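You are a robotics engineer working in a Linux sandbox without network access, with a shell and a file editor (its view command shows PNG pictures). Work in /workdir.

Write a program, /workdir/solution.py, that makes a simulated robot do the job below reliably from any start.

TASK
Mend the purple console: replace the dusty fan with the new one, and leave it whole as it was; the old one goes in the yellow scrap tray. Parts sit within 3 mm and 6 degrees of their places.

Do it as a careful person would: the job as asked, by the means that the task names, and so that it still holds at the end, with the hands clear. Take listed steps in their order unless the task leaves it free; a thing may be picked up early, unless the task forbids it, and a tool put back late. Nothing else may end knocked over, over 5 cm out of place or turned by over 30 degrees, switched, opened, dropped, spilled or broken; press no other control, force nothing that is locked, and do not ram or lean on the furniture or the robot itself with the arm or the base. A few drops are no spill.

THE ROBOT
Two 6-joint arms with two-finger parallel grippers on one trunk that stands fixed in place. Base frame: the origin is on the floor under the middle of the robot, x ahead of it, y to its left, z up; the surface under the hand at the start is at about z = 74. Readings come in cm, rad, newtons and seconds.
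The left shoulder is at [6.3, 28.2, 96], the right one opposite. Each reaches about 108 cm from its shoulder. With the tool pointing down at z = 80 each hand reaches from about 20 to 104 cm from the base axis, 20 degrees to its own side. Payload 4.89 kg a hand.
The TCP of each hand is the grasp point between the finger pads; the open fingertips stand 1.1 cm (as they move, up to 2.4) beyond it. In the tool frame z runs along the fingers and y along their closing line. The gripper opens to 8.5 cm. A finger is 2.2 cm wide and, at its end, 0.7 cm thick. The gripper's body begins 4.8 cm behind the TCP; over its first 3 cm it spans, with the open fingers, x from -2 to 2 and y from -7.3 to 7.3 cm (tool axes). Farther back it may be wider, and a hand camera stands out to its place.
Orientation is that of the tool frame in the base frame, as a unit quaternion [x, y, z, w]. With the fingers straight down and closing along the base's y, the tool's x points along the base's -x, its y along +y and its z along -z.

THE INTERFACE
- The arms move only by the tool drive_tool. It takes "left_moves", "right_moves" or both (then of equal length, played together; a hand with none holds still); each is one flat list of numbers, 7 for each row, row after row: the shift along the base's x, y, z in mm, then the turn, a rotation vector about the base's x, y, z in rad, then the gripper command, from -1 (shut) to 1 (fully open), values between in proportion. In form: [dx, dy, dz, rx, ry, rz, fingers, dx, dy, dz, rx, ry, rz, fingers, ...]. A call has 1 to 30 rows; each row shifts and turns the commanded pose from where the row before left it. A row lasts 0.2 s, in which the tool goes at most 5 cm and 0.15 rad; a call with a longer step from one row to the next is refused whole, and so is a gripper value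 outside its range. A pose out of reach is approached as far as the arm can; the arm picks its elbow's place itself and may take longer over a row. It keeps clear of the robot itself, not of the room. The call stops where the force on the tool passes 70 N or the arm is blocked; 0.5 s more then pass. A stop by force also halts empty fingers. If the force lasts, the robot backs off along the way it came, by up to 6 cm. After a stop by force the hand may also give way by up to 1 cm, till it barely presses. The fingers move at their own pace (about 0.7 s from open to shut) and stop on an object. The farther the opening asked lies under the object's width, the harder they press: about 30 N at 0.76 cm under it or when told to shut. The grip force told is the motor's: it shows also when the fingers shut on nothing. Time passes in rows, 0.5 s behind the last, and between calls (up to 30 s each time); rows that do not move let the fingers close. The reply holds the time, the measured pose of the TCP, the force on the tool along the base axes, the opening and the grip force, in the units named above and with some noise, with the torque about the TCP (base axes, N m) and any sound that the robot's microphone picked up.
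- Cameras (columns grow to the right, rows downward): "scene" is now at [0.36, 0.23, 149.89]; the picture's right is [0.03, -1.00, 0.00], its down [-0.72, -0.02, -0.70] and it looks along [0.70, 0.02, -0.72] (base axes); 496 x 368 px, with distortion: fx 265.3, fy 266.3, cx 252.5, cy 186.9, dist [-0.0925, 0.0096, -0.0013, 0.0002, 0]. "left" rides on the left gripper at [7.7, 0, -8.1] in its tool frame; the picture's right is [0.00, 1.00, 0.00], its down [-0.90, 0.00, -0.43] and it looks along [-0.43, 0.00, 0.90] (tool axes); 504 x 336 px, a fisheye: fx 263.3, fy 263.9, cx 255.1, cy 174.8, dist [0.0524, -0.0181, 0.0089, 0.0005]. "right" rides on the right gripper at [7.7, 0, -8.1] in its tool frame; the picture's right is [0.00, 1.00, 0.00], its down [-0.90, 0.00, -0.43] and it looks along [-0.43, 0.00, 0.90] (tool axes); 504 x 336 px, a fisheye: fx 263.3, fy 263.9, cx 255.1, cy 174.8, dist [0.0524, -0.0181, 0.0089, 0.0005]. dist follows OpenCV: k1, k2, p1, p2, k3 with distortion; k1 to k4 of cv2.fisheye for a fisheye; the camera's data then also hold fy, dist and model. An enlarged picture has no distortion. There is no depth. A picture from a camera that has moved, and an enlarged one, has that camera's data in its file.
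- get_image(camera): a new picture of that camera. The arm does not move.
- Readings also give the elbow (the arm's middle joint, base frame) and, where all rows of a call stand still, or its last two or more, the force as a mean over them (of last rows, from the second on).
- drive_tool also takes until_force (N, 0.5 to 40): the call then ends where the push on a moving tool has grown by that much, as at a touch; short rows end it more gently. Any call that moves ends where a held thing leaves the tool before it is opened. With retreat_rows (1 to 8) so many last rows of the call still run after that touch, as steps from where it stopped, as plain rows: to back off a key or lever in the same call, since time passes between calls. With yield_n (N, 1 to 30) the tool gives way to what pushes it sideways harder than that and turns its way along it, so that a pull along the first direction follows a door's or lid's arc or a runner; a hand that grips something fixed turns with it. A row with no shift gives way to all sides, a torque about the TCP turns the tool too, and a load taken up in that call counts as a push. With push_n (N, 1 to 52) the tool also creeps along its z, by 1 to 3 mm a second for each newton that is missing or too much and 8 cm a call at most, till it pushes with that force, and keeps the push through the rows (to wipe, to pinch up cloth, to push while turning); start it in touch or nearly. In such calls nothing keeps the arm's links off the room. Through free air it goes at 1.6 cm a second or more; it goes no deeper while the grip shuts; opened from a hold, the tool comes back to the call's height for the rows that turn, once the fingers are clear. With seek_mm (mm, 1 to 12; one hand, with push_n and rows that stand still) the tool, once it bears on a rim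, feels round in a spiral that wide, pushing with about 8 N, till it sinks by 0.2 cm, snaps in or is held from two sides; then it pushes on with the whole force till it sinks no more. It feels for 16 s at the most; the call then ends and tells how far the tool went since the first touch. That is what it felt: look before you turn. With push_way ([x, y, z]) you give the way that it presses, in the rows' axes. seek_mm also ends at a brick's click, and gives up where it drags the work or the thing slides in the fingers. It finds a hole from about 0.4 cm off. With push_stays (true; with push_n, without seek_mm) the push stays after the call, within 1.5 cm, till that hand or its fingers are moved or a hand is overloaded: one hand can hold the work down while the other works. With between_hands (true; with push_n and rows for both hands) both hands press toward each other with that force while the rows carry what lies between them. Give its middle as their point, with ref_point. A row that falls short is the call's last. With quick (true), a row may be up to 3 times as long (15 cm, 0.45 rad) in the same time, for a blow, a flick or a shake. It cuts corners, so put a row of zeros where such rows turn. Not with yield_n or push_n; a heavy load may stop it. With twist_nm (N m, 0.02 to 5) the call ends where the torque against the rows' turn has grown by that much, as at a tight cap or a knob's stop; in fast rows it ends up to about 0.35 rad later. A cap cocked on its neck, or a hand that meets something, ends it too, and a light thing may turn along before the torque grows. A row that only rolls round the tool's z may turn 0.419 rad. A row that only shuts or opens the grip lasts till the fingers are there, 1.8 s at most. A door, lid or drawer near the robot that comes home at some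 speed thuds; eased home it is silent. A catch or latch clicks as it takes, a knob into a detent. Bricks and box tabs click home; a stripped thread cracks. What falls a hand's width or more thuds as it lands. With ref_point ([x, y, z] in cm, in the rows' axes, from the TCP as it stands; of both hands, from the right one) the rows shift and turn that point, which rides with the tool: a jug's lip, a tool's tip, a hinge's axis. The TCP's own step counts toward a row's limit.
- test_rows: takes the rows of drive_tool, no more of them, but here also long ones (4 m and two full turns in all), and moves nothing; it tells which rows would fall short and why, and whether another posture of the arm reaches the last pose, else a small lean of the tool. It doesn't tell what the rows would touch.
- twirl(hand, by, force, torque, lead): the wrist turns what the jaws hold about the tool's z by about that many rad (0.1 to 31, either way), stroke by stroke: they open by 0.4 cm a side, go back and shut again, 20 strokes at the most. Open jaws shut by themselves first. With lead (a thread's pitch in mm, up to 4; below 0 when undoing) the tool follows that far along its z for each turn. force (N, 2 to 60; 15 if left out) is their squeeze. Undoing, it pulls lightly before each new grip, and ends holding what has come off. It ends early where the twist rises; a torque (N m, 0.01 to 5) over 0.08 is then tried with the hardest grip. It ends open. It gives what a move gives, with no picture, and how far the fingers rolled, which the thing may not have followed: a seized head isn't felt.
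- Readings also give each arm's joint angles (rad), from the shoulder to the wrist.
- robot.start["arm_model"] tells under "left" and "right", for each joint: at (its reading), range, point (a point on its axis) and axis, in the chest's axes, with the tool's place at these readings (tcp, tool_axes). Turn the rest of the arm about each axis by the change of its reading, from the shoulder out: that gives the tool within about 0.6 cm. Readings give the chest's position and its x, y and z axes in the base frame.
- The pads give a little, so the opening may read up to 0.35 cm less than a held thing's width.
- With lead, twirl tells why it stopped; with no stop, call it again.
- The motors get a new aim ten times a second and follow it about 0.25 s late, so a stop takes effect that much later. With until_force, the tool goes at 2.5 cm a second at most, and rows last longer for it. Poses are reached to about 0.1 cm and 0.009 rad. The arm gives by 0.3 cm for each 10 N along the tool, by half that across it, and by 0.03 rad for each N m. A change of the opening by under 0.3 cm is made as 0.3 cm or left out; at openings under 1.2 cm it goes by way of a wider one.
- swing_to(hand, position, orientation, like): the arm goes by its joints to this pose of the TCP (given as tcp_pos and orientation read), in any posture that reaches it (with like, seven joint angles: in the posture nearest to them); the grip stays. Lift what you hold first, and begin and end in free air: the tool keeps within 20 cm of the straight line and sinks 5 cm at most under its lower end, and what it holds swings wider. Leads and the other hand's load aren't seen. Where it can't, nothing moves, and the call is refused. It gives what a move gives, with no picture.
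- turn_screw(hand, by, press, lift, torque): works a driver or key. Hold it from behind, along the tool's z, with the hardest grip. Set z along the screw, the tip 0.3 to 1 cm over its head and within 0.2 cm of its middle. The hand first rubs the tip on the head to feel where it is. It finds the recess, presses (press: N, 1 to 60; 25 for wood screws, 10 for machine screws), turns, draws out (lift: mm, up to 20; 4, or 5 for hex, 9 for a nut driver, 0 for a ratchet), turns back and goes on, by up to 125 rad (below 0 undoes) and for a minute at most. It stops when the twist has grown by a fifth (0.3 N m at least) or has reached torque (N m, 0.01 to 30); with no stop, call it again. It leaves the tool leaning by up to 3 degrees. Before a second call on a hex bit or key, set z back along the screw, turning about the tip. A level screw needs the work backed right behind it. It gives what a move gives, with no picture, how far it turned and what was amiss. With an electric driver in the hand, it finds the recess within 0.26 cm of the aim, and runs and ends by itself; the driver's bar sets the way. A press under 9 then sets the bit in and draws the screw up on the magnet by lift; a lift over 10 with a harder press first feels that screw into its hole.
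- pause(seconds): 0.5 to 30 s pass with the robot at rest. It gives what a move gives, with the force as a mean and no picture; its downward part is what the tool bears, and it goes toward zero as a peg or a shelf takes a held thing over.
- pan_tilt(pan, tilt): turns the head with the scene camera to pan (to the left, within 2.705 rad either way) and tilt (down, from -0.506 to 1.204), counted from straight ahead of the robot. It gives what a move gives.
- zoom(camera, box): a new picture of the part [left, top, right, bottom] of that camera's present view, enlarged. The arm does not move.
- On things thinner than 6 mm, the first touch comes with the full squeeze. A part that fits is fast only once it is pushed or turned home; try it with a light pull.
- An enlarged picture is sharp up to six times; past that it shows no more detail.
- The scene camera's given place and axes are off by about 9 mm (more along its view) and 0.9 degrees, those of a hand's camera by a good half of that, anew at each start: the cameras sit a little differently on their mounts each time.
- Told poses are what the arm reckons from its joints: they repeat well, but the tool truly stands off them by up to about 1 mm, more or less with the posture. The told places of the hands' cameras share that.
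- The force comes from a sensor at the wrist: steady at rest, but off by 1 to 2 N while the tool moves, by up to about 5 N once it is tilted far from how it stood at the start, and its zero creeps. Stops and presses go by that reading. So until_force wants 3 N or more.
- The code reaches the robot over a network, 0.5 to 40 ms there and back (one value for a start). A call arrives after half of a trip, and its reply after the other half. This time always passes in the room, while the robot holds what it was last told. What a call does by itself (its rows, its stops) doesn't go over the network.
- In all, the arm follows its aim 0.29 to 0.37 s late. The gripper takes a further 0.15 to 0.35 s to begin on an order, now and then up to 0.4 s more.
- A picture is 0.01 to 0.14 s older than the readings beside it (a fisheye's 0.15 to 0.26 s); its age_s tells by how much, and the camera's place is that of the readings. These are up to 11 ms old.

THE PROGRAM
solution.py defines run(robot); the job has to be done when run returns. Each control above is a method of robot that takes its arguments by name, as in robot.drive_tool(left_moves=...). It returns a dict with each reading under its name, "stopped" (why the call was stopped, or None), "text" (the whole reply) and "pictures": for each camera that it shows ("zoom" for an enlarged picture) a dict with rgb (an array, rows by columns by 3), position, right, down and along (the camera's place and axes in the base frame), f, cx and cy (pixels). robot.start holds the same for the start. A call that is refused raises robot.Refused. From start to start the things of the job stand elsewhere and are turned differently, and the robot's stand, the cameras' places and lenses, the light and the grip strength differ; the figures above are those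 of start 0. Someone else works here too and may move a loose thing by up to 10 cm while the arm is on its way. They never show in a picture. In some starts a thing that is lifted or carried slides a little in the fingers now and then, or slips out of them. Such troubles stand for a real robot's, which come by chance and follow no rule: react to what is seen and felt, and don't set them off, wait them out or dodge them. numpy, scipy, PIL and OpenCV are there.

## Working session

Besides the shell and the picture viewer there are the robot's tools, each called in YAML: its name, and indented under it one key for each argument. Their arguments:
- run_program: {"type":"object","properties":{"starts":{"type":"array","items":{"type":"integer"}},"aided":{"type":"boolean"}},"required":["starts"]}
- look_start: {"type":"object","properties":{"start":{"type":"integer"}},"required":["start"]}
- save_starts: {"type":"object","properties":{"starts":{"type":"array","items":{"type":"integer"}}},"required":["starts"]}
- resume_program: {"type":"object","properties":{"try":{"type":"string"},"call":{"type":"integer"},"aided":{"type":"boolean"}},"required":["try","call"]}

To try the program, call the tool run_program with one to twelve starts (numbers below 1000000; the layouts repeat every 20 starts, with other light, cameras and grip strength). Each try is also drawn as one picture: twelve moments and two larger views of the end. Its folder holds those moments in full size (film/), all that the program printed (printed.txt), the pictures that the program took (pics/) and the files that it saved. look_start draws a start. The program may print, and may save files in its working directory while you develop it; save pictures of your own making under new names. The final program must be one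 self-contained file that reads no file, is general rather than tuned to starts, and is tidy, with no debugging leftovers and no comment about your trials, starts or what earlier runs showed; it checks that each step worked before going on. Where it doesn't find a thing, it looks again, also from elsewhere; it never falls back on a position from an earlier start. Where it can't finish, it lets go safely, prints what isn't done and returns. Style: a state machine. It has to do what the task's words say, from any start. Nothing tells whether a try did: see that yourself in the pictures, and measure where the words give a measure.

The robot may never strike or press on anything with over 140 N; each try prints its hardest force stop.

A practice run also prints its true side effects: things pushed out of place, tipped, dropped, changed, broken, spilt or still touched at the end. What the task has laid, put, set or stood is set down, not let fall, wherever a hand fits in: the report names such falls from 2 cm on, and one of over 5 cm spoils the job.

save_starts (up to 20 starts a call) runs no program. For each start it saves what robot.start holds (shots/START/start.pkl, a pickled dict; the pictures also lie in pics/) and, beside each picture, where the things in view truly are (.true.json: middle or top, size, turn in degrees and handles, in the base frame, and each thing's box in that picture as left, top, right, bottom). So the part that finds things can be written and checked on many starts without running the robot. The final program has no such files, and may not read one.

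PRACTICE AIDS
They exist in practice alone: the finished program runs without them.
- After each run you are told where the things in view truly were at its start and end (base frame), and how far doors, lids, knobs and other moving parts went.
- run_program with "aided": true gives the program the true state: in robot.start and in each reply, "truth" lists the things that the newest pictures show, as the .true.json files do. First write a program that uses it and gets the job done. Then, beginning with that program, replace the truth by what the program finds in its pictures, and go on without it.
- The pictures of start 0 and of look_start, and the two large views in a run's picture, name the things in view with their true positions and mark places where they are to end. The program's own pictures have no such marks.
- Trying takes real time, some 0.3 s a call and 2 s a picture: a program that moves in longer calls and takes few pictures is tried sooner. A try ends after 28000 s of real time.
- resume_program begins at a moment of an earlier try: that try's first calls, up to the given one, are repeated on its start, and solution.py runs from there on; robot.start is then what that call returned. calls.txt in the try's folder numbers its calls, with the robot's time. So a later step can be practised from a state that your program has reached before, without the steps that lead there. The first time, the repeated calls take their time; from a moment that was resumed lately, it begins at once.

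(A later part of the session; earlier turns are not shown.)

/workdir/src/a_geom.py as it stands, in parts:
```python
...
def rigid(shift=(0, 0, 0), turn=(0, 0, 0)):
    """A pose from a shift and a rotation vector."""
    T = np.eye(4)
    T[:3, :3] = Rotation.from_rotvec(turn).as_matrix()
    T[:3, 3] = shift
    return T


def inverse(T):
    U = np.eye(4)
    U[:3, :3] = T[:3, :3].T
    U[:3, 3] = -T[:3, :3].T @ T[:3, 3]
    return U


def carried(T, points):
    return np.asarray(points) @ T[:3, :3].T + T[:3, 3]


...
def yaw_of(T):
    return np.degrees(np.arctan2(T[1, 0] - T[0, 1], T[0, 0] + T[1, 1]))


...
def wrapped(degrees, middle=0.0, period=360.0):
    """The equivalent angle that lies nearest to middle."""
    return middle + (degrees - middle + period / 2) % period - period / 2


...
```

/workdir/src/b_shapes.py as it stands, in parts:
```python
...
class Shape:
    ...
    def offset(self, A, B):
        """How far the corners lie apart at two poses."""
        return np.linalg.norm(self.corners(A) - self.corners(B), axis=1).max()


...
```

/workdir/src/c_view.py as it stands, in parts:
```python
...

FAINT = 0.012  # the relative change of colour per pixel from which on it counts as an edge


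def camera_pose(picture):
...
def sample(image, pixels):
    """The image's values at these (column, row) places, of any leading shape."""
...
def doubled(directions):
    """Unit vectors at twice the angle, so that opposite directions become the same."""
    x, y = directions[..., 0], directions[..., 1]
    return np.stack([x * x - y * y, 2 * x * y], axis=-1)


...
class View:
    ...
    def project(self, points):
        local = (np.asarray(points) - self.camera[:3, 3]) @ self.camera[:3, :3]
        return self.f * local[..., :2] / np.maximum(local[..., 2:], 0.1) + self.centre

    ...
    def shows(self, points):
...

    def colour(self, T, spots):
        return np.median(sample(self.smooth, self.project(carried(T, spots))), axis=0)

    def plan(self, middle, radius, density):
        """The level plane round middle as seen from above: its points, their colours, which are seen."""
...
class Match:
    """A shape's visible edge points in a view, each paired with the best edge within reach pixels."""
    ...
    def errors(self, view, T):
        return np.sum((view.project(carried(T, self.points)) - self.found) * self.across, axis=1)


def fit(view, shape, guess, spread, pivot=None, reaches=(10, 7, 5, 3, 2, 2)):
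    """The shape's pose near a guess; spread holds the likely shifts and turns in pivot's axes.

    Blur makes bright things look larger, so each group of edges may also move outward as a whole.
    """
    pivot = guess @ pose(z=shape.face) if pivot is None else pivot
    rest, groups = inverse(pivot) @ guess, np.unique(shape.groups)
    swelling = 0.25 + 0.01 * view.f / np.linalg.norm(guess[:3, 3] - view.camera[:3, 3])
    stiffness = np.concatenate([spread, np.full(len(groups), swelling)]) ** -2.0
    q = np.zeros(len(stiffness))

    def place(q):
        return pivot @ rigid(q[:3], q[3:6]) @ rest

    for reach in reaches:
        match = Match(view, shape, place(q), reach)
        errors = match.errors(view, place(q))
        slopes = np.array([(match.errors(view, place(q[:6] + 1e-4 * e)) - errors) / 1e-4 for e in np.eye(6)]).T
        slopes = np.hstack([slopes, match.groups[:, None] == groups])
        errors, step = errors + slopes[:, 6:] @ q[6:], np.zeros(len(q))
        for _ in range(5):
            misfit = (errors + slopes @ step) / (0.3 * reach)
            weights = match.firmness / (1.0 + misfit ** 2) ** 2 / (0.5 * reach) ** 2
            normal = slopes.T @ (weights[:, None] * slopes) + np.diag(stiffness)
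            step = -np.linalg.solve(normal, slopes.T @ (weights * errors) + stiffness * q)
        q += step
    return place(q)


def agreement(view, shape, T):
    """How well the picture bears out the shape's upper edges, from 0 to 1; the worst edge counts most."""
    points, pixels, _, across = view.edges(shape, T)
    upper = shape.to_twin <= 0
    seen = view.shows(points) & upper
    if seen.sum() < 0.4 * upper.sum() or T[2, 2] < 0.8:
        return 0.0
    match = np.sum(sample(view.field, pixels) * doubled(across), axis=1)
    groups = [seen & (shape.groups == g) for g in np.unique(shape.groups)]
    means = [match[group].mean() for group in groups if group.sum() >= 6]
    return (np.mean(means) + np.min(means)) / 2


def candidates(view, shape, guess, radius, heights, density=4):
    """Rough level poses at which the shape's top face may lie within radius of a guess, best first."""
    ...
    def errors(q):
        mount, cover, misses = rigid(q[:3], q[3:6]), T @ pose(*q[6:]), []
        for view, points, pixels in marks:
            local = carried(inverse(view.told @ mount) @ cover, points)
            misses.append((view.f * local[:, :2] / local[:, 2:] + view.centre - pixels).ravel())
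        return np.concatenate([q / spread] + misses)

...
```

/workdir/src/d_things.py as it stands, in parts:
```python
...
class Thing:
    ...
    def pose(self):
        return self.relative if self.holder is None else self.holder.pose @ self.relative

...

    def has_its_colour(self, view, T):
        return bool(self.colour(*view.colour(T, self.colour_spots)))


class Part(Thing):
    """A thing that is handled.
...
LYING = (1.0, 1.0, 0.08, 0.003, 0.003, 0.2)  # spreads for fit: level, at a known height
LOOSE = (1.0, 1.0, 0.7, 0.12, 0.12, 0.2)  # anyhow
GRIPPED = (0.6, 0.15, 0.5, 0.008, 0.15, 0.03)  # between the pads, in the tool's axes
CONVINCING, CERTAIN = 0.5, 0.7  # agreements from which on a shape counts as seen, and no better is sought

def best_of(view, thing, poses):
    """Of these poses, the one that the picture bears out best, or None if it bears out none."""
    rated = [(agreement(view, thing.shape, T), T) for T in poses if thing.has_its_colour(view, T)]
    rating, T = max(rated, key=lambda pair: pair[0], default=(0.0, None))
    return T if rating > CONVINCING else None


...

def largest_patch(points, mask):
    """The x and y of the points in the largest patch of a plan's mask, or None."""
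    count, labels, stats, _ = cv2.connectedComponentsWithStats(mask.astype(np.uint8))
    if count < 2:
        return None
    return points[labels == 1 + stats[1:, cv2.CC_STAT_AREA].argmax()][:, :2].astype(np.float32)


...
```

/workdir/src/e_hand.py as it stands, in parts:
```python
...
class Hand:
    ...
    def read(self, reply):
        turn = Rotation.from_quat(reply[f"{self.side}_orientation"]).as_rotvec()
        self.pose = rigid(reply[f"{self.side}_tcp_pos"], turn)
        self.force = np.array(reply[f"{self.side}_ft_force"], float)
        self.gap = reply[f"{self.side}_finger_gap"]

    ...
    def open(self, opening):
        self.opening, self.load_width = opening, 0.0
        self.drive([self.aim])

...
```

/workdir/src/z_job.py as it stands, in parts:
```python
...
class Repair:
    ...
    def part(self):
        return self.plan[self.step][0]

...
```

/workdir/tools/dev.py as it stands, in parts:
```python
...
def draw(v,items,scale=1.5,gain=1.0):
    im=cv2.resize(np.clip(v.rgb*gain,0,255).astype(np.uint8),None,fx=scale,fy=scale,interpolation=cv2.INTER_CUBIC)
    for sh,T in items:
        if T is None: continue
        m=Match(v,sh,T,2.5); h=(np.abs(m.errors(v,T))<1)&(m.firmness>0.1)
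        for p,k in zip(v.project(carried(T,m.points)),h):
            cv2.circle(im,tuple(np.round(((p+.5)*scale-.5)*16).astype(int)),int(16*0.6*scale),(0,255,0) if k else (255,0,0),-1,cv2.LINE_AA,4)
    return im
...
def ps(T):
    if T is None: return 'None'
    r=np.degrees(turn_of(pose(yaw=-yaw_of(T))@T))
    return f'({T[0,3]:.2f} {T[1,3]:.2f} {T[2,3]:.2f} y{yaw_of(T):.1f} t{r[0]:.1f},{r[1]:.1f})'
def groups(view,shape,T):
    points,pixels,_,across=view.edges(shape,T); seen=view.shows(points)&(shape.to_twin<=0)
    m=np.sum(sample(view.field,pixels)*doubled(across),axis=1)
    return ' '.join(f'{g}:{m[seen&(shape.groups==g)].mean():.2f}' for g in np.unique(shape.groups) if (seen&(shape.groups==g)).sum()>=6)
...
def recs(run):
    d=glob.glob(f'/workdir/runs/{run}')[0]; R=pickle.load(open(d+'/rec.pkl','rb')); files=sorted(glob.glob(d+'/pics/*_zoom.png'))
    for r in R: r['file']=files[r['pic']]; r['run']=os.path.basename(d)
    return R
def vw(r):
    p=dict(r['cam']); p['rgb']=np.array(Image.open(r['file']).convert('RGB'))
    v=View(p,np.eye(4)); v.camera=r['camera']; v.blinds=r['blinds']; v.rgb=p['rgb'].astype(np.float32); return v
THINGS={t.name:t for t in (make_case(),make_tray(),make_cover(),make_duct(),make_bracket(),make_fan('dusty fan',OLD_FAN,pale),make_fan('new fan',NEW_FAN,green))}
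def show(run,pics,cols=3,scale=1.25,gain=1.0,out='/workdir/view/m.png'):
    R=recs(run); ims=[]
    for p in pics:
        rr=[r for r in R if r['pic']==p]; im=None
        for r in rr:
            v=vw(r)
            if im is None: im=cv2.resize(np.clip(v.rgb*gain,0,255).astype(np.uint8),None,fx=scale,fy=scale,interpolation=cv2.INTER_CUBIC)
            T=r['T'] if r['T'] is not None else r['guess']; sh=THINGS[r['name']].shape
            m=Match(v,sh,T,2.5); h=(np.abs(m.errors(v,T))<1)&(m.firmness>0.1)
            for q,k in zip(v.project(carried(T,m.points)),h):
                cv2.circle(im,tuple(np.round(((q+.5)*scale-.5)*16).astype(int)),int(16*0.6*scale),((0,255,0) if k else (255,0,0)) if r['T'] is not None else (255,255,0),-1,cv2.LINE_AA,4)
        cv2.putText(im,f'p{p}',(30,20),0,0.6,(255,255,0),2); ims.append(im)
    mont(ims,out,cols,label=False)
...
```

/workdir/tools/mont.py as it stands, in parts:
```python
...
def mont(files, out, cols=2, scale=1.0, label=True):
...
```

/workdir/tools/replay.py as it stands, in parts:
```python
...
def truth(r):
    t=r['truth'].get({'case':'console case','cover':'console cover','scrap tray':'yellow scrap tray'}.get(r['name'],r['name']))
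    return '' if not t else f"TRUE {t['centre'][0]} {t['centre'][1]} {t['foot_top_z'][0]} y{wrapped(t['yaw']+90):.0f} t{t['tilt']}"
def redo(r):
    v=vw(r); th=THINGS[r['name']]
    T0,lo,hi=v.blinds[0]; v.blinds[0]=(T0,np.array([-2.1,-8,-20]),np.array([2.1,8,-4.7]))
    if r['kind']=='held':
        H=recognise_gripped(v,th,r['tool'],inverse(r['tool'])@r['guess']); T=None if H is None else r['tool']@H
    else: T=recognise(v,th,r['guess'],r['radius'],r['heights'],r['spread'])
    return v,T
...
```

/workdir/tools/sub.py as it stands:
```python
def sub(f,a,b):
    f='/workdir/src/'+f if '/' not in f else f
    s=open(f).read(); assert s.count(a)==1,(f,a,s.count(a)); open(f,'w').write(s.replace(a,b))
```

```bash
cd /workdir && echo "== 5"; sed -n '383,398p' runs/019_start5/log.txt | cut -c1-190; echo; grep -v '^   #' runs/019_start5/log.txt | grep -B3 "MISHAP the case" | cut -c1-170; grep -v '^   #' runs/019_start5/log.txt | sed -n '/^FIT air duct step 6 #2[0-9]*/,+12p' | head -14 | cut -c1-150;  echo "== 4"; awk '/^FIT cover/{c++} c==1' runs/019_start4/log.txt | grep -v "^   #.* r[23]  " | cut -c1-150 | head -14; grep "see.* case" runs/019_start4/log.txt | tail -7 | cut -c1-150; grep -c heard runs/019_start*/log.txt | tr '\n' ' '; grep -h -o "heard[^]]*" runs/019_start*/log.txt | sort | uniq -c
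```

```text
== 5
GRIP air duct step 6 #288 t=418.9
   #289 423.3 r3  (64.54 2.98 82.98 y90.2 t0.2,0.1) F [-0.4, -0.2, 0.3] g 7.24  
  see p73 air duct (64.50 2.99 77.89 y0.1 t0.2,-0.0) a=0.89 0.99/0.93/0.91/0.91/0.86 0.1s TRUE 64.5 2.9 77.9 y0 t0
   #291 425.6 r7 {'until_force': 6.0} (64.53 3.03 80.01 y90.2 t0.2,0.1) F [-0.1, -0.1, -0.1] g 7.24  
   #292 427.8 r1  (64.53 3.03 80.01 y90.2 t0.2,-0.0) F [-0.3, -0.6, 3.3] g 5.76  
LIFT air duct step 6 #292 t=427.8
   #293 429.3 r4 {'until_force': 5.0} (64.50 3.03 80.97 y90.2 t0.2,0.1) F [0.0, -0.1, -0.2] g 4.6  
!! MISHAP it is not between the fingers
RECOVER air duct step 6 #293 t=429.3
PREPARE air duct step 6 #294 t=430.3
   #295 431.3 r2  (64.53 3.02 85.47 y90.2 t0.2,-0.0) F [0.2, -0.4, -0.6] g 0.0 stopped in row 2 (right hand): the held thing left the tool; the commanded pose is now the measured one 
!! MISHAP stopped in row 2 (right hand): the held thing left the tool; the commanded pose is now the measured one
RECOVER air duct step 6 #295 t=431.3
PREPARE air duct step 6 #296 t=432.3
   #297 435.9 r14  (66.54 3.24 94.63 y0.1 t-0.1,-0.1) F [-0.3, -0.2, -0.6] g 8.53  
  see p74 case (64.48 2.98 74.56 y-0.1 t0.0,0.0) a=0.85 0.85/0.94/0.81/0.92 0.2s TRUE 64.5 2.9 74.7 y0 t0

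FIT air duct step 6 #372 t=545.0
  held p94 air duct (64.44 3.05 79.75 y-0.0 t0.1,-0.0) slid (-0.01 0.03 0.02 y0.0 t-0.0,-0.1) a=0.85 0.99/0.92/0.99/0.90/0.79 TRUE 64.5 2.9 79.8 y0 t0
  see p94 case None  2.3s TRUE 64.5 2.9 74.7 y0 t0
!! MISHAP the case isn't where it was
FIT air duct step 6 #227 t=326.6
  held p57 air duct (64.46 2.93 79.68 y0.1 t-0.1,-0.1) slid (0.03 -0.05 0.03 y-0.0 t0.1,-0.0) a=0.85 0.99/0.93/0.99/0.90/0.78 TRUE 64.5 2.9 79.7 y0 t0
  see p57 case (64.50 2.97 74.63 y-0.2 t0.2,0.0) a=0.83 0.81/0.95/0.77/0.97 0.2s TRUE 64.5 2.9 74.7 y0 t0
  held p58 air duct (64.43 2.96 78.87 y0.1 t-0.1,-0.1) slid (-0.04 0.04 -0.03 y-0.0 t-0.0,-0.0) a=0.85 0.98/0.87/0.95/0.88/0.80 TRUE 64.5 2.9 78.9 y0 
  see p58 case (64.46 3.00 74.64 y-0.2 t0.1,-0.0) a=0.84 0.80/0.95/0.80/0.97 0.2s TRUE 64.5 2.9 74.7 y0 t0
  held p59 air duct (64.45 2.96 77.88 y-0.1 t0.2,-0.0) slid (0.03 -0.05 0.01 y-0.0 t0.1,-0.0) a=0.84 0.99/0.87/0.89/0.87/0.79 TRUE 64.5 2.9 77.9 y0 t0
  see p59 case (64.47 2.98 74.64 y-0.2 t0.1,0.0) a=0.80 0.83/0.96/0.73/0.98 0.2s TRUE 64.5 2.9 74.7 y0 t0
INSPECT air duct step 6 #241 t=345.8
  see p60 case (64.49 3.29 74.62 y-0.1 t0.1,0.1) a=0.58 0.43/0.89/0.72/0.85 2.7s TRUE 64.5 2.9 74.7 y0 t0
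  see p60 air duct (64.46 2.96 77.87 y-0.1 t0.1,-0.0) a=0.91 0.99/0.93/0.90/0.90/0.90 0.1s TRUE 64.5 2.9 77.9 y0 t0
GRIP air duct step 6 #244 t=349.1
  see p61 air duct (64.44 2.98 77.86 y-0.1 t0.2,0.1) a=0.87 0.99/0.93/0.91/0.90/0.83 0.1s TRUE 64.5 2.9 77.9 y0 t0
LIFT air duct step 6 #248 t=357.9
FIT air duct step 6 #271 t=398.6
== 4
FIT cover step 7 #238 t=293.2
   #239 294.1 r1  (52.02 -21.04 80.37 y90.2 t-0.2,-0.1) F [0.1, 0.2, -1.3] g 4.21  
   #240 299.1 r22  (74.97 -2.14 85.17 y90.2 t-0.2,0.1) F [-0.2, -0.1, -0.8] g 4.21  
  held p54 cover (75.03 -2.12 80.02 y-0.1 t0.0,-0.0) slid (-0.00 0.02 -0.01 y-0.0 t0.0,-0.0) a=0.88 0.95/0.97/0.85/0.85 TRUE 74.9 -2.0 80.0 y0 t0
   #243 302.3 r7 {'until_force': 5.0} (74.97 -2.13 82.66 y90.2 t-0.2,0.1) F [-0.3, 0.0, -0.9] g 4.21  
  held p55 cover (75.04 -2.14 77.56 y-0.1 t-0.0,-0.0) slid (-0.01 -0.04 0.03 y0.0 t-0.1,0.0) a=0.88 0.95/0.96/0.85/0.85 TRUE 74.9 -2.0 77.5 y0 t0
   #249 309.0 r11 {'until_force': 4.0} (75.03 -2.21 82.13 y89.8 t-0.2,-0.0) F [-0.5, 0.0, 1.5] g 4.21 TOUCH 
  held p56 cover (75.10 -2.23 76.99 y-0.5 t0.1,0.1) slid (0.04 -0.01 -0.02 y-0.1 t0.1,0.0) a=0.89 0.94/0.96/0.91/0.86 TRUE 74.9 -2.1 77.0 y0 t0
   #252 318.8 r3 {'push_n': 8.0, 'seek_mm': 4.0} (74.81 -2.35 81.77 y89.7 t-1.0,0.2) F [0.3, -0.5, 1.8] g 4.21 stopped in row 3 (right hand): it sank 
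  held p57 cover (74.95 -2.36 76.69 y-0.6 t0.1,-0.4) slid (-0.03 -0.01 0.04 y0.0 t0.1,0.5) a=0.88 0.95/0.95/0.86/0.85 TRUE 74.8 -2.2 76.6 y0 t0
  held p58 cover (75.00 -2.33 77.60 y-0.6 t0.2,-0.6) slid (0.01 0.04 -0.02 y-0.0 t0.2,-0.1) a=0.89 0.96/0.96/0.90/0.86 TRUE 74.8 -2.2 77.5 y0 t1
   #258 323.1 r1 {'until_force': 5.0} (74.99 -2.11 82.58 y89.7 t-1.3,0.2) F [-0.2, 0.0, -0.8] g 4.21  
  held p59 cover (75.15 -2.11 77.47 y-0.6 t0.2,-0.6) slid (-0.02 0.00 -0.00 y0.0 t-0.1,0.1) a=0.89 0.94/0.96/0.87/0.87 TRUE 75.0 -2.0 77.4 y0 t1
   #264 329.8 r11 {'until_force': 4.0} (75.01 -2.19 82.12 y90.2 t-0.7,0.2) F [-0.1, -0.1, 1.1] g 4.21 TOUCH 
  see p70 case (75.10 -2.59 74.69 y-3.2 t0.0,0.0) a=0.86 0.91/0.96/0.81/0.97 0.2s TRUE 75.0 -2.5 74.7 y-3 t0
  see p71 case (74.88 -2.59 74.72 y-3.3 t0.0,-0.1) a=0.52 0.77/0.42/0.71/0.57 2.3s TRUE 75.0 -2.5 74.7 y-3 t0
  see p75 case (75.14 -2.59 74.74 y-3.3 t-0.0,0.0) a=0.89 0.96/0.90/0.85/0.97 0.2s TRUE 75.0 -2.5 74.7 y-3 t0
  see p79 case (75.20 -2.60 74.71 y-3.3 t-0.0,-0.0) a=0.89 0.89/0.97/0.86/0.93 0.2s TRUE 75.0 -2.5 74.7 y-3 t0
  see p80 case (75.22 -2.59 74.71 y-3.3 t0.0,-0.1) a=0.84 0.85/0.97/0.79/0.96 0.2s TRUE 75.0 -2.5 74.7 y-3 t0
  see p81 case (75.19 -2.59 74.72 y-3.3 t0.0,-0.0) a=0.83 0.85/0.97/0.78/0.97 0.3s TRUE 75.0 -2.5 74.7 y-3 t0
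  see p82 case (75.47 -2.63 74.70 y-3.4 t0.0,0.0) a=0.57 0.79/0.54/0.74/0.49 2.3s TRUE 75.0 -2.5 74.7 y-3 t0
runs/019_start1/log.txt:2 runs/019_start10/log.txt:2 runs/019_start11/log.txt:3 runs/019_start12/log.txt:2 runs/019_start2/log.txt:2 runs/019_start3/log.txt:3 runs/019_start4/log.txt:4 runs/019_start5/log.txt:3 runs/019_start6/log.txt:4 runs/019_start7/log.txt:2 runs/019_start8/log.txt:2 runs/019_start9/log.txt:3      24 heard: pop'
      8 heard: snap'
```

```bash
cd /workdir && python3 -c "
import pickle,numpy as np
np.set_printoptions(suppress=True,precision=2)
s=pickle.load(open('shots/0/start.pkl','rb'))
m=s['arm_model']['right']
for k,v in m.items(): print(k,v)
print([k for k in s])
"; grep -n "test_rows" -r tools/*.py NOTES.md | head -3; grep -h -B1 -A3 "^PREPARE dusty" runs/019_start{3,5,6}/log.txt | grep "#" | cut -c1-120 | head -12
```

```text
at [0.22393, 0.18466, 0.0, 1.59645, 1.78128, 1.57097, 0.22393]
range [[-2.96706, 2.96706], [-1.65806, 1.95477], [0.0, 0.0], [0.03491, 2.86234], [-1.15192, 4.76475], [-2.96706, 2.96706], [-3.05433, 3.05433]]
point [[6.0, -42.0, 0.0], [2.94, -28.54, 0.0], [2.94, -28.54, 0.0], [13.45, -39.59, 41.78], [50.83, -31.08, 33.6], [48.01, -18.69, 33.6], [57.77, -16.47, 23.6]]
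axis [[0.0, 0.0, 1.0], [-0.222, 0.9751, 0.0], [0.0, 0.0, 0.0], [-0.222, 0.9751, 0.0], [0.222, -0.9751, 0.0], [-0.9751, -0.222, -0.0003], [0.0003, -0.0001, -1.0]]
slides [False, False, False, False, False, False, False]
tcp [57.77, -16.47, 9.4]
tool_axes [[-1.0, 0.0, -0.0003], [0.0, 1.0, -0.0001], [0.0003, -0.0001, -1.0]]
['stopped', 'text', 'time_s', 'left_tcp_pos', 'left_orientation', 'left_ft_force', 'left_wrist_torque', 'left_finger_gap', 'left_gripper_force', 'left_joint angles', 'left_elbow', 'right_tcp_pos', 'right_orientation', 'right_ft_force', 'right_wrist_torque', 'right_finger_gap', 'right_gripper_force', 'right_joint angles', 'right_elbow', 'chest position', 'chest axes', 'head pan, tilt', 'pictures', 'arm_model']
PREPARE dusty fan step 3 #92 t=125.4
   #93 128.1 r9  (71.20 14.86 94.68 y0.1 t-0.1,0.2) F [0.0, -0.5, -0.2] g 8.48  
INSPECT dusty fan step 3 #94 t=128.1
PREPARE dusty fan step 3 #103 t=136.4
   #104 139.3 r10  (66.16 20.39 94.61 y0.0 t-0.1,-0.1) F [0.0, -0.7, -0.1] g 8.48  
INSPECT dusty fan step 3 #105 t=139.3
PREPARE dusty fan step 3 #93 t=126.0
   #94 128.5 r10  (70.10 20.39 94.72 y-0.1 t0.2,0.0) F [-0.6, 0.2, -0.3] g 8.52  
   #95 129.4 r3  (70.15 20.40 94.80 y-0.1 t0.3,0.0) F [-0.6, 0.4, 0.0] g 8.52  
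   #96 130.8 r3  (70.27 20.39 94.69 y-0.1 t0.1,-0.3) F [-0.2, 0.1, -0.3] g 8.52  
```

```bash
cd /workdir && cat > tools/colours.py <<'E'
import sys; sys.path.insert(0,'/workdir/tools')
from replay import *
from multiprocessing import Pool
def one(run):
    out=[]
    for r in recs(run):
        if r['T'] is None: continue
        th=THINGS[r['name']]; T=r['T']; v=vw(r)
        P=carried(T,th.colour_spots); s=v.shows(P)
        if s.sum()==0: out.append((r['name'],run,r['pic'],0,np.zeros(3))); continue
        out.append((r['name'],run,r['pic'],s.sum(),np.median(sample(v.smooth,v.project(P[s])),axis=0)))
    return out
runs=[os.path.basename(d) for p in sys.argv[1:] for d in glob.glob(f'/workdir/runs/{p}*')]
with Pool(4) as p: A=sum(p.map(one,runs),[])
for n in THINGS:
    B=[a for a in A if a[0]==n and a[3]]; C=np.array([a[4] for a in B])+1e-3
    q=lambda x: np.round(np.percentile(x,[0,2,50,98,100]),2)
    print(n,len(B),'none visible',sum(a[0]==n and not a[3] for a in A),'fails',sum(not THINGS[n].colour(*c) for c in C),'\n  g',q(C[:,1]),'r/g',q(C[:,0]/C[:,1]),'b/g',q(C[:,2]/C[:,1]),'b/r',q(C[:,2]/C[:,0]))
E
nproc; python3 tools/colours.py 019 018; python3 - <<'E'
import json,glob
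for i in range(20):
    t=json.load(open(f'/workdir/shots/{i}/pics/000_scene.true.json')); t=t if isinstance(t,list) else t['things']
    print([(x.get('centre') or x.get('middle'))[:2] for x in t if x['name']=='console cover'][0],end=' ')
E
```

```text
2
case 236 none visible 0 fails 0 
  g [ 19.02  26.24  51.28  85.06 161.26] r/g [0.44 0.5  0.77 0.91 0.97] b/g [1.09 1.22 1.52 1.89 2.  ] b/r [1.12 1.39 1.96 3.81 4.51]
scrap tray 31 none visible 0 fails 0 
  g [ 42.15  57.13  77.6  115.18 134.24] r/g [1.22 1.23 1.32 1.45 1.46] b/g [0.26 0.26 0.33 0.56 0.56] b/r [0.18 0.19 0.25 0.45 0.46]
cover 234 none visible 0 fails 0 
  g [ 38.54  40.21  58.7   83.79 102.23] r/g [1.16 1.2  1.28 1.47 1.56] b/g [1.64 1.68 1.88 2.31 2.37] b/r [1.29 1.32 1.49 1.63 1.68]
air duct 267 none visible 0 fails 0 
  g [ 75.86  83.14 137.97 215.15 227.41] r/g [0.96 0.99 1.01 1.11 1.11] b/g [0.88 0.89 0.95 0.99 0.99] b/r [0.85 0.85 0.93 0.99 1.  ]
fan bracket 137 none visible 0 fails 0 
  g [ 61.    67.98 100.98 141.75 200.19] r/g [0.94 0.95 0.99 1.09 1.1 ] b/g [0.95 0.96 1.   1.05 1.06] b/r [0.89 0.91 1.01 1.08 1.1 ]
dusty fan 61 none visible 0 fails 0 
  g [112.86 115.73 137.77 165.3  167.77] r/g [1.02 1.03 1.04 1.14 1.15] b/g [0.86 0.86 0.92 0.94 0.94] b/r [0.79 0.79 0.89 0.91 0.92]
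new fan 83 none visible 0 fails 0 
  g [ 87.62  90.76 141.65 188.06 192.22] r/g [0.29 0.29 0.62 0.67 0.68] b/g [0.53 0.54 0.72 0.79 0.79] b/r [1.09 1.11 1.21 1.94 1.96]
[69.5, 3.0] [69.5, -7.0] [74.5, 3.0] [69.5, -2.0] [74.5, -2.0] [64.5, 3.0] [69.5, 3.0] [79.5, -2.0] [64.5, -12.0] [69.5, -2.0] [79.5, -7.0] [69.5, -12.0] [69.5, 3.0] [69.5, -7.0] [69.5, -2.0] [74.5, -12.0] [69.5, -2.0] [69.5, 3.0] [69.5, -2.0] [64.5, -7.0] 
```

```bash
cd /workdir && grep -n heard runs/019_start7/log.txt | cut -c1-150; grep -B22 -A22 -m1 "MISHAP it doesn't come off" runs/019_start7/log.txt | cut -c1-150 | sed -n '1,10p;26,45p'; for s in 1 2 8; do grep -B2 -A1 heard runs/019_start$s/log.txt | tail -4 | cut -c1-130; done
```

```text
46:   #36 48.9 r1  (79.17 -2.11 82.27 y90.0 t0.1,-0.2) F [0.4, -1.0, -0.4] g 4.21  ['heard: pop']
105:   #79 105.7 r1  (79.49 1.42 79.65 y0.2 t-0.2,-0.2) F [-0.1, 0.1, 0.9] g 1.59  ['heard: pop']
  see p17 fan bracket (79.42 1.40 77.24 y-0.1 t0.0,0.7) a=0.94 0.97/0.98/0.93 0.0s TRUE 79.5 1.5 77.1 y0 t0
GRIP fan bracket step 2 #74 t=99.3
   #75 101.1 r3  (79.41 1.40 82.63 y-0.3 t0.3,0.3) F [0.0, -0.1, 0.7] g 2.97  
   #76 102.3 r3  (79.49 1.41 82.70 y0.2 t-0.2,-0.2) F [-0.5, -0.1, 0.6] g 2.97  
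  see p18 fan bracket (79.45 1.41 77.13 y-0.2 t-0.1,0.1) a=0.97 0.97/0.99/0.98 0.0s TRUE 79.5 1.5 77.1 y0 t0
   #78 104.2 r6 {'until_force': 6.0} (79.49 1.41 79.66 y0.2 t-0.2,-0.2) F [-0.2, 0.0, 0.7] g 2.97  
   #79 105.7 r1  (79.49 1.42 79.65 y0.2 t-0.2,-0.2) F [-0.1, 0.1, 0.9] g 1.59  ['heard: pop']
LIFT fan bracket step 2 #79 t=105.7
   #80 106.7 r4 {'until_force': 5.0} (79.49 1.42 79.82 y0.2 t-0.2,-0.2) F [-0.3, -0.2, 0.3] g 1.59 TOUCH 
   #81 107.5 r1  (79.51 1.43 79.81 y-0.3 t-0.1,0.2) F [-1.3, -0.8, 3.9] g 1.59  
PREPARE fan bracket step 2 #94 t=120.9
INSPECT fan bracket step 2 #94 t=120.9
   #95 122.1 r3  (79.44 1.41 85.69 y-0.3 t-0.1,0.2) F [0.1, -0.7, -0.1] g 2.67  
   #96 123.4 r3  (79.55 1.40 85.76 y-0.8 t0.5,0.7) F [-0.4, -0.1, 0.1] g 3.0  
  see p19 case (79.47 -2.26 74.69 y-0.1 t-0.0,0.1) a=0.88 0.95/0.89/0.85/0.96 0.2s TRUE 79.5 -2.1 74.7 y0 t0
  see p19 fan bracket (79.46 1.34 77.31 y-0.2 t0.2,0.5) a=0.96 0.97/0.99/0.95 0.0s TRUE 79.5 1.5 77.3 y0 t0
GRIP fan bracket step 2 #97 t=123.4
   #98 125.0 r3  (79.53 1.30 82.81 y-0.3 t0.3,0.7) F [0.2, -0.1, 1.0] g 3.0  
  see p20 fan bracket (79.51 1.36 77.24 y-0.2 t0.1,0.0) a=0.98 0.97/0.99/0.98 0.0s TRUE 79.5 1.5 77.3 y0 t0
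   #100 126.9 r6 {'until_force': 6.0} (79.53 1.31 79.80 y-0.3 t0.3,0.7) F [0.0, -1.0, 0.6] g 3.0  
   #101 128.3 r1  (79.53 1.35 79.82 y-0.3 t0.3,0.7) F [-0.3, 0.2, 1.4] g 1.59  
UNCLIP fan bracket step 2 #101 t=128.3
   #102 129.6 r3  (79.53 1.34 79.82 y-0.3 t0.3,0.7) F [-0.3, 0.4, 1.1] g 1.59  
   #103 130.4 r1  (79.55 1.34 79.89 y-0.3 t0.3,0.7) F [-0.2, -0.2, 0.5] g 1.59  
   #104 131.2 r1  (79.55 1.33 80.13 y-0.3 t0.3,0.7) F [0.3, -1.0, -0.1] g 1.59  
   #105 132.1 r1  (79.56 1.35 80.22 y-0.3 t0.3,0.7) F [0.6, -0.7, 0.2] g 1.59  
   #106 132.9 r1  (79.56 1.35 80.46 y-0.3 t0.3,0.7) F [-0.4, -0.7, -0.1] g 1.59  
   #107 133.7 r1  (79.55 1.31 80.57 y-0.3 t0.3,0.7) F [-0.4, -0.4, -0.3] g 1.59  
   #108 134.6 r1  (79.55 1.33 80.71 y-0.3 t0.3,0.7) F [-0.1, -0.1, -0.2] g 1.59  
   #109 135.4 r1  (79.55 1.33 80.83 y-0.3 t0.3,0.7) F [-0.1, 0.2, 0.3] g 1.59  
   #78 113.7 r3  (69.57 -3.35 79.70 y0.2 t0.0,0.2) F [0.3, 1.8, 0.2] g 1.6  
   #79 114.6 r1  (69.57 -3.35 79.70 y0.2 t0.0,0.2) F [0.5, 0.9, -2.5] g 1.6  
   #80 115.5 r1  (69.60 -3.34 79.99 y0.2 t0.0,0.2) F [0.1, 0.5, -0.4] g 1.6  ['heard: pop']
LIFT fan bracket step 2 #80 t=115.5
UNCLIP fan bracket step 2 #78 t=107.2
   #79 108.5 r3  (74.65 6.64 79.66 y0.2 t-0.2,-0.3) F [0.0, -1.6, 0.9] g 1.59  
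   #80 109.4 r1  (74.66 6.67 79.86 y0.2 t-0.1,-0.3) F [0.0, 0.2, -0.1] g 1.59  ['heard: pop']
LIFT fan bracket step 2 #80 t=109.4
   #79 110.1 r3  (64.86 -8.33 79.68 y-0.1 t0.0,-0.0) F [-0.6, -1.2, 0.9] g 1.59  
   #80 111.0 r1  (64.86 -8.33 79.68 y-0.1 t0.0,-0.0) F [0.3, -0.1, -2.3] g 1.59  
   #81 111.8 r1  (64.84 -8.34 80.01 y-0.1 t0.0,-0.0) F [0.3, -0.3, -0.5] g 1.59  ['heard: pop']
LIFT fan bracket step 2 #81 t=111.8
```

```bash
cd /workdir && cat > /tmp/t.py <<'E'
import sys; sys.path.insert(0,'tools')
from replay import *
for run,p,n in (('019_start1',36,'new fan'),('019_start1',39,'new fan'),('019_start1',40,'new fan'),('019_start8',23,'dusty fan'),('019_start8',26,'dusty fan'),('018_start0',24,'dusty fan'),('018_start0',33,'new fan')):
  for r in recs(run):
    if r['pic']==p and r['name']==n:
        v=vw(r); sh=THINGS[n].shape; print(run,p,truth(r),'guess',ps(r['guess']))
        L=fit(v,sh,r['guess'],LYING,reaches=(12,8,5,3,2))
        for nm,T in (('level',L),('narrow',fit(v,sh,L,LOOSE,reaches=(3,2,2))),('wide',fit(v,sh,L,LOOSE)),('narrow+',fit(v,sh,L,LOOSE,reaches=(2,2,1.5,1.5,1.5)))):
            m=Match(v,sh,T,2); e=m.errors(v,T)
            print('  ',nm,ps(T),f'{agreement(v,sh,T):.3f}',groups(v,sh,T),f'rms {np.sqrt(np.sum(m.firmness*np.minimum(e**2,1))/m.firmness.sum()):.2f}')
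E
python3 /tmp/t.py
```

```text
019_start1 36 TRUE 69.7 -3.5 75.3 y0 t0 guess (69.62 -3.34 75.39 y0.6 t0.9,-0.0)
   level (69.60 -3.39 75.34 y-0.1 t0.8,-0.0) 0.854 0:0.96 1:0.83 4:0.94 8:0.99 12:0.81 rms 0.67
   narrow (69.61 -3.49 75.44 y-0.1 t-0.4,-0.2) 0.847 0:0.96 1:0.81 4:0.93 8:0.98 12:0.80 rms 0.60
   wide (69.61 -3.71 75.74 y0.2 t-2.2,-0.0) 0.820 0:0.95 1:0.75 4:0.93 8:0.98 12:0.83 rms 0.61
   narrow+ (69.61 -3.48 75.44 y-0.1 t-0.4,-0.2) 0.848 0:0.96 1:0.81 4:0.93 8:0.98 12:0.80 rms 0.60
019_start1 39 TRUE 69.7 -3.5 75.3 y0 t0 guess (69.61 -3.39 75.31 y0.1 t0.0,0.0)
   level (69.60 -3.42 75.33 y-0.2 t0.0,-0.0) 0.798 0:0.93 1:0.79 4:0.95 8:0.96 12:0.72 rms 0.57
   narrow (69.60 -3.39 75.32 y-0.3 t0.5,-0.1) 0.808 0:0.93 1:0.79 4:0.95 8:0.97 12:0.74 rms 0.54
   wide (69.62 -3.84 75.87 y-0.0 t-3.4,-0.2) 0.767 0:0.89 1:0.68 4:0.95 8:0.95 12:0.83 rms 0.59
   narrow+ (69.60 -3.34 75.24 y-0.1 t1.0,0.0) 0.793 0:0.93 1:0.81 4:0.95 8:0.97 12:0.71 rms 0.55
019_start1 40 TRUE 69.7 -3.5 75.3 y0 t0 guess (69.62 -3.84 75.87 y-0.0 t-3.4,-0.2)
   level (69.67 -3.84 75.85 y-0.2 t-3.4,-0.2) 0.641 0:0.96 1:0.48 4:0.89 8:0.98 12:0.71 rms 0.69
   narrow (69.62 -3.50 75.46 y-0.1 t-0.6,-0.1) 0.862 0:0.99 1:0.82 4:0.93 8:0.99 12:0.81 rms 0.48
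   wide (69.62 -3.49 75.46 y-0.1 t-0.6,-0.1) 0.861 0:0.99 1:0.82 4:0.93 8:0.99 12:0.81 rms 0.49
   narrow+ (69.62 -3.49 75.45 y-0.1 t-0.5,-0.1) 0.861 0:0.99 1:0.83 4:0.93 8:0.99 12:0.81 rms 0.50
019_start8 23 TRUE 64.8 -8.4 75.3 y0 t0 guess (64.88 -8.32 75.28 y-0.3 t0.1,0.1)
   level (64.84 -8.35 75.32 y-0.4 t0.1,0.1) 0.876 0:0.91 1:0.84 4:0.97 8:0.94 rms 0.51
   narrow (64.85 -8.39 75.39 y-0.4 t0.3,-0.3) 0.870 0:0.91 1:0.83 4:0.97 8:0.95 rms 0.49
   wide (64.85 -8.70 75.72 y-0.8 t-3.0,-1.0) 0.825 0:0.87 1:0.76 4:0.97 8:0.94 rms 0.59
   narrow+ (64.84 -8.38 75.39 y-0.4 t0.4,-0.2) 0.870 0:0.91 1:0.83 4:0.97 8:0.95 rms 0.47
019_start8 26 TRUE 64.8 -8.4 75.3 y0 t0 guess (64.84 -8.32 75.34 y-0.3 t-0.0,-0.0)
   level (64.84 -8.37 75.37 y-0.3 t-0.0,-0.0) 0.874 0:0.91 1:0.83 4:0.97 8:0.94 rms 0.53
   narrow (64.86 -8.40 75.41 y-0.4 t0.0,-0.6) 0.870 0:0.91 1:0.83 4:0.97 8:0.94 rms 0.57
   wide (64.82 -8.67 75.76 y-0.4 t-2.1,-0.4) 0.815 0:0.88 1:0.75 4:0.97 8:0.94 rms 0.57
   narrow+ (64.86 -8.37 75.37 y-0.4 t0.2,-0.6) 0.873 0:0.91 1:0.83 4:0.97 8:0.94 rms 0.51
018_start0 24 TRUE 69.4 21.1 75.1 y1 t0 guess (69.50 21.33 75.01 y0.4 t-0.1,-0.3)
   level (69.47 21.29 75.07 y0.8 t-0.1,-0.3) 0.944 0:0.94 1:0.93 4:0.97 8:0.98 rms 0.71
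   narrow (69.46 21.29 75.10 y0.9 t0.5,-0.1) 0.947 0:0.95 1:0.93 4:0.97 8:0.99 rms 0.66
   wide (69.44 21.26 75.36 y1.0 t2.0,0.4) 0.879 0:0.94 1:0.88 4:0.85 8:0.99 rms 0.44
   narrow+ (69.46 21.12 75.32 y0.9 t-1.3,-0.0) 0.956 0:0.95 1:0.95 4:0.97 8:0.99 rms 0.25
018_start0 33 TRUE 69.6 6.6 75.3 y0 t0 guess (69.64 6.56 75.42 y-0.1 t-1.0,0.1)
   level (69.65 6.61 75.45 y-0.2 t-1.0,0.1) 0.848 0:0.87 1:0.82 4:0.95 8:0.98 12:0.81 rms 0.56
   narrow (69.66 6.62 75.44 y-0.4 t-0.5,-0.4) 0.853 0:0.86 1:0.82 4:0.95 8:0.98 12:0.83 rms 0.55
   wide (69.66 6.62 75.45 y-0.4 t-0.6,-0.4) 0.852 0:0.86 1:0.82 4:0.94 8:0.98 12:0.83 rms 0.55
   narrow+ (69.66 6.63 75.43 y-0.4 t-0.4,-0.4) 0.856 0:0.86 1:0.82 4:0.94 8:0.98 12:0.82 rms 0.55
```

```bash
cd /workdir && cat > /tmp/e2.py <<'E'
import sys; sys.path.insert(0,'/workdir/tools')
from sub import sub
f='d_things.py'
sub(f,'''    def has_its_colour(self, view, T):
        return bool(self.colour(*view.colour(T, self.colour_spots)))
''','''    def has_its_colour(self, view, T):
        points = carried(T, self.colour_spots)
        points = points[view.shows(points)]
        return len(points) > 0 and self.colour(*np.median(sample(view.smooth, view.project(points)), axis=0))
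''')
sub('c_view.py','''    def colour(self, T, spots):
        return np.median(sample(self.smooth, self.project(carried(T, spots))), axis=0)

''','')
sub('c_view.py','''    if seen.sum() < 0.4 * upper.sum() or T[2, 2] < 0.8:
        return 0.0
    match = np.sum(sample(view.field, pixels) * doubled(across), axis=1)
    groups = [seen & (shape.groups == g) for g in np.unique(shape.groups)]
    means = [match[group].mean() for group in groups if group.sum() >= 6]
    return''','''    match = np.sum(sample(view.field, pixels) * doubled(across), axis=1)
    groups = [seen & (shape.groups == g) for g in np.unique(shape.groups[upper])]
    means = [match[group].mean() for group in groups if group.sum() >= 6]
    if seen.sum() < 0.4 * upper.sum() or len(means) < 0.6 * len(groups) or T[2, 2] < 0.75:
        return 0.0
    return''')
s=open('/workdir/src/d_things.py').read()
a=s.index('def best_of('); b=s.index('def largest_patch(')
s=s[:a]+'''def best_of(view, shape, poses):
    """Of these poses, the one that the picture bears out best, and its agreement."""
    return max(((T, agreement(view, shape, T)) for T in poses), key=lambda pair: pair[1])


def recognise(view, thing, guess, radius, heights, spread):
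    """The thing's pose: at the guess, or else within radius of it and near one of these heights."""
    shape = thing.shape

    def refined(rough):
        shifted = fit(view, shape, rough, LYING, reaches=(12, 8, 5, 3))
        T, _ = best_of(view, shape, [fit(view, shape, shifted, spread, reaches=reaches) for reaches in (NEAR, FAR)])
        return [T] + [fit(view, shape, T @ move, spread, reaches=NEAR) for move in shape.look_alikes]

    T, rating = best_of(view, shape, refined(guess))
    if rating < CERTAIN or not (thing.trusted or thing.has_its_colour(view, T)):
        starts = []
        for rough in candidates(view, shape, guess, radius, heights):
            fresh = all(shape.offset(rough, other) > 0.9 for other in starts)
            if len(starts) < 8 and fresh and thing.has_its_colour(view, rough):
                starts.append(rough)
        poses = [U for rough in starts for U in refined(rough)] + [T]
        poses = [U for U in poses if thing.has_its_colour(view, U) or (U is T and thing.trusted)]
        T, rating = best_of(view, shape, poses) if poses else (None, 0.0)
    if rating < CONVINCING:
        return None
    return T @ pose(yaw=wrapped(yaw_of(T), yaw_of(guess), shape.period) - yaw_of(T))


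def recognise_gripped(view, part, tool, held):
    """The part's pose in the tool's frame: as it was held, or as it has slid between the pads."""
    shape = part.shape
    T, rating = best_of(view, shape, [fit(view, shape, tool @ held, GRIPPED, tool, reaches) for reaches in (NEAR, FAR)])
    if rating < CERTAIN:
        slides = [rigid((x, 0, z), (0, turn, 0)) for x in (-0.7, 0, 0.7) for z in (0, 0.6) for turn in (-0.15, 0, 0.15)]
        T, rating = best_of(view, shape, [T] + [fit(view, shape, tool @ slide @ held, GRIPPED, tool) for slide in slides])
    return inverse(tool) @ T if rating > CONVINCING else None


'''+s[b:]
open('/workdir/src/d_things.py','w').write(s)
sub('c_view.py','''FAINT = 0.012  # the relative change of colour per pixel from which on it counts as an edge
''','''FAINT = 0.012  # the relative change of colour per pixel from which on it counts as an edge
NEAR, FAR = (3, 3, 2, 2), (10, 7, 5, 3, 2, 2)  # how many pixels away a fit seeks edges, round by round
''')
sub('c_view.py',"pivot=None, reaches=(10, 7, 5, 3, 2, 2)):","pivot=None, reaches=FAR):")
E
python3 /tmp/e2.py; cat > tools/stats.py <<'E'
# replay all sightings; error vs truth relative to the run's common offset
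import sys; sys.path.insert(0,'/workdir/tools')
from replay import *
from multiprocessing import Pool
TN={'case':'console case','cover':'console cover','scrap tray':'yellow scrap tray'}
def one(run):
    out=[]
    for r in recs(run):
        t=r['truth'].get(TN.get(r['name'],r['name']))
        if not t or r['pic']<7: continue
        THINGS[r['name']].trusted=r.get('trusted',True)
        v,T=redo(r); sh=THINGS[r['name']].shape
        tr=np.array([*t['centre'][:2],t['foot_top_z'][0]])
        out.append(dict(run=run,pic=r['pic'],kind=r['kind'],name=r['name'],T=T,old=r['T'],tr=tr,tilt=t['tilt'],yaw=t['yaw']+90,a=0 if T is None else agreement(v,sh,T),dist=np.linalg.norm(v.camera[:3,3]-tr),g='' if T is None else groups(v,sh,T)))
    return out
if __name__=='__main__':
    runs=[os.path.basename(d) for p in sys.argv[1:] for d in glob.glob(f'/workdir/runs/{p}*')]
    with Pool(2) as p: A=sum(p.map(one,runs),[])
    pickle.dump(A,open('/tmp/stats.pkl','wb'))
    off={run:np.median([a['T'][:3,3]-a['tr'] for a in A if a['run']==run and a['T'] is not None and a['name'] in('cover','air duct')],axis=0) for run in runs}
    for n in THINGS:
        for k in ('free','held'):
            B=[a for a in A if a['name']==n and a['kind']==k and a['T'] is not None]
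            if not B: continue
            E=np.array([a['T'][:3,3]-a['tr']-off[a['run']] for a in B])
            print(n,k,len(B),'med',np.median(E,0).round(2),'p95',np.percentile(np.abs(E),95,axis=0).round(2),'a',np.percentile([a['a'] for a in B],[0,5,50]).round(2))
    for a in A:
        if a['T'] is None or np.abs(a['T'][:3,3]-a['tr']-off[a['run']]).max()>0.24 or a['a']<0.7: print('  ',a['run'],a['pic'],a['kind'],a['name'],ps(a['T']),a['tr'],f"t{a['tilt']} a={a['a']:.2f}",a['g'])
E
time python3 tools/stats.py 019 2>&1 | cut -c1-190
```

```text
case free 223 med [ 0.02  0.02 -0.04] p95 [0.08 0.07 0.08] a [0.51 0.74 0.84]
scrap tray free 28 med [ 0.02  0.07 -0.05] p95 [0.07 0.11 0.11] a [0.82 0.84 0.97]
cover free 55 med [ 0.01  0.01 -0.02] p95 [0.07 0.07 0.06] a [0.85 0.89 0.93]
cover held 104 med [ 0.   -0.    0.01] p95 [0.07 0.07 0.24] a [0.74 0.82 0.88]
air duct free 119 med [0. 0. 0.] p95 [0.06 0.06 0.04] a [0.85 0.87 0.91]
air duct held 138 med [-0.01 -0.01  0.01] p95 [0.06 0.06 0.09] a [0.74 0.82 0.88]
fan bracket free 72 med [-0.01  0.03  0.04] p95 [0.07 0.09 0.15] a [0.83 0.85 0.94]
fan bracket held 55 med [-0.01  0.04  0.01] p95 [0.08 0.1  0.12] a [0.55 0.75 0.88]
dusty fan free 35 med [-0.01 -0.03  0.06] p95 [0.06 0.1  0.16] a [0.82 0.85 0.9 ]
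dusty fan held 21 med [-0.02  0.01  0.01] p95 [0.09 0.1  0.04] a [0.89 0.9  0.93]
new fan free 42 med [ 0.01 -0.02  0.06] p95 [0.06 0.16 0.13] a [0.78 0.78 0.86]
new fan held 33 med [ 0.    0.04 -0.  ] p95 [0.08 0.1  0.09] a [0.63 0.68 0.82]
   019_start5 20 held fan bracket (45.86 3.15 75.04 y0.1 t0.0,0.1) [45.9  3.  75.1] t0 a=0.55 0:0.82 1:0.44 4:0.70
   019_start5 33 free case (64.60 2.91 74.62 y0.2 t0.1,0.0) [64.6  3.1 74.7] t0 a=0.82 1:0.88 4:0.78 5:0.92
   019_start5 34 free case (64.57 3.18 74.64 y0.2 t0.2,0.0) [64.6  3.1 74.7] t0 a=0.68 0:0.74 1:0.96 4:0.56 5:0.97
   019_start5 35 free case (64.59 3.18 74.63 y0.2 t0.1,0.0) [64.6  3.1 74.7] t0 a=0.65 0:0.73 1:0.94 4:0.51 5:0.96
   019_start5 39 held fan bracket (45.86 3.21 74.95 y-0.4 t0.0,0.3) [45.9  3.1 75. ] t0 a=0.59 0:0.86 1:0.49 4:0.73
   019_start5 50 free air duct None [37.6 14.3 74. ] t0 a=0.00 
   019_start5 52 free air duct None [37.6 14.3 74. ] t0 a=0.00 
   019_start5 64 free air duct None [46.7  3.3 74. ] t0 a=0.00 
   019_start5 78 held air duct (47.29 16.08 74.87 y0.2 t1.9,0.1) [47.3 16.  74.6] t2 a=0.77 0:0.69 1:0.89 4:0.97 8:0.87 12:0.80
   019_start9 22 free scrap tray (69.72 16.22 74.33 y0.0 t-0.0,0.1) [69.5 16.2 74.7] t0 a=0.97 0:0.98 1:0.97
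   019_start9 34 free case (69.57 -1.88 74.73 y-0.1 t-0.0,-0.1) [69.6 -2.  74.7] t0 a=0.69 0:0.79 1:0.97 4:0.55 5:0.99
   019_start9 52 held air duct (53.17 11.16 74.79 y0.2 t2.3,-0.3) [53.2 11.1 74.4] t2 a=0.84 0:0.93 1:0.93 4:0.98 8:0.88 12:0.79
   019_start9 69 free case None [69.6 -2.  74.7] t0 a=0.00 
   019_start9 83 held air duct (53.08 11.21 75.00 y0.1 t1.5,-0.4) [53.1 11.1 74.7] t2 a=0.85 0:0.92 1:0.92 4:0.98 8:0.88 12:0.81
   019_start9 100 free case (69.25 -1.87 74.70 y-0.1 t0.0,-0.1) [69.6 -2.  74.7] t0 a=0.54 0:0.50 1:0.64 4:0.64 5:0.53
   019_start8 26 free dusty fan (64.83 -8.64 75.72 y-0.5 t-2.0,-0.5) [64.8 -8.4 75.3] t0 a=0.82 0:0.88 1:0.75 4:0.97 8:0.94
   019_start6 38 held new fan (70.01 6.60 79.82 y0.6 t0.1,0.0) [69.9  6.5 79.7] t0 a=0.67 0:0.54 1:0.71 4:0.98 8:0.87 12:0.86
   019_start6 65 free cover None [ 48.3 -12.6  74. ] t0 a=0.00 
   019_start1 34 free case (69.67 -6.95 74.70 y0.3 t-0.0,0.0) [69.7 -7.  74.7] t0 a=0.51 0:0.41 1:0.99 4:0.34 5:0.98
   019_start1 51 free new fan (69.63 -3.67 75.68 y0.1 t-1.9,-0.1) [69.7 -3.5 75.3] t0 a=0.78 0:0.89 1:0.70 4:0.94 8:0.94 12:0.80
   019_start10 17 free case (79.61 -7.13 74.68 y-0.4 t-0.0,0.1) [79.8 -7.  74.7] t0 a=0.86 0:0.94 1:0.88 4:0.85 5:0.84
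   019_start4 65 held cover (75.14 -2.23 76.79 y-3.3 t-1.6,-0.1) [75.  -2.1 76.5] t2 a=0.89 0:0.97 1:0.95 4:0.91 5:0.86
   019_start4 75 free case (74.88 -2.58 74.73 y-3.4 t-0.0,0.1) [75.  -2.5 74.7] t0 a=0.71 0:0.91 1:0.64 4:0.83 5:0.73
   019_start11 33 held new fan (70.03 -8.61 79.69 y0.5 t0.3,-0.4) [70.  -8.6 79.7] t0 a=0.63 0:0.48 1:0.70 4:0.98 8:0.88 12:0.85
   019_start11 35 held new fan (69.80 -8.56 75.24 y0.4 t0.2,0.1) [69.8 -8.5 75.3] t0 a=0.69 0:0.72 1:0.58 4:0.98 8:0.90 12:0.86
   019_start11 53 free case None [ 69.7 -12.1  74.7] t0 a=0.00 
   019_start11 63 free case None [ 69.7 -12.1  74.7] t0 a=0.00 
   019_start11 73 free case None [ 69.7 -12.1  74.7] t0 a=0.00 
   019_start11 83 free case None [ 69.7 -12.1  74.7] t0 a=0.00 
   019_start12 10 held cover (50.81 -15.95 75.20 y0.0 t-4.9,-0.3) [ 51.  -15.8  74.4] t5 a=0.88 0:0.97 1:0.84 4:0.92 5:0.91
   019_start3 44 free air duct None [44.1  9.8 74. ] t0 a=0.00 
   019_start3 46 free air duct None [44.1  9.8 74. ] t0 a=0.00 
   019_start3 99 held cover (68.99 -2.34 76.66 y0.8 t-1.7,-1.1) [68.9 -2.4 76.3] t2 a=0.83 0:0.96 1:0.94 4:0.78 5:0.81
   019_start3 100 held cover (68.92 -2.34 78.26 y0.8 t-1.5,-0.6) [68.9 -2.4 78. ] t2 a=0.76 0:0.96 1:0.96 4:0.66 5:0.83
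   019_start3 147 held cover (69.59 -3.54 76.69 y4.4 t-1.9,-1.0) [69.5 -3.6 76.3] t2 a=0.83 0:0.96 1:0.95 4:0.78 5:0.83
   019_start3 148 held cover (69.44 -3.50 77.29 y4.4 t-1.8,-0.4) [69.4 -3.5 77. ] t2 a=0.84 0:0.95 1:0.95 4:0.79 5:0.83
real	2m31.887s
user	4m33.119s
sys	0m0.964s
```

```bash
cd /workdir && cat >> tools/replay.py <<'E'
def sheet(items,cols=3,scale=1.0,gain=1.0):
    ims=[]
    for run,p,n in items:
        for r in recs(run):
            if r['pic']==p and n in r['name']:
                THINGS[r['name']].trusted=True
                v,T=redo(r); im=draw(v,[(THINGS[r['name']].shape,T if T is not None else r['guess'])],scale,gain)
                cv2.putText(im,f"{run} p{p} {'' if T is not None else 'NONE'}",(10,18),0,0.55,(255,255,0),2); ims.append(im); break
    mont(ims,'/workdir/view/m.png',cols,label=False)
E
python3 -c "
import sys; sys.path.insert(0,'tools')
from replay import *
sheet([('019_start5',20,'bracket'),('019_start5',33,'case'),('019_start5',35,'case'),('019_start1',34,'case'),('019_start11',33,'fan'),('019_start10',17,'case')],3,1.1)"
```

```text
(no output)
```

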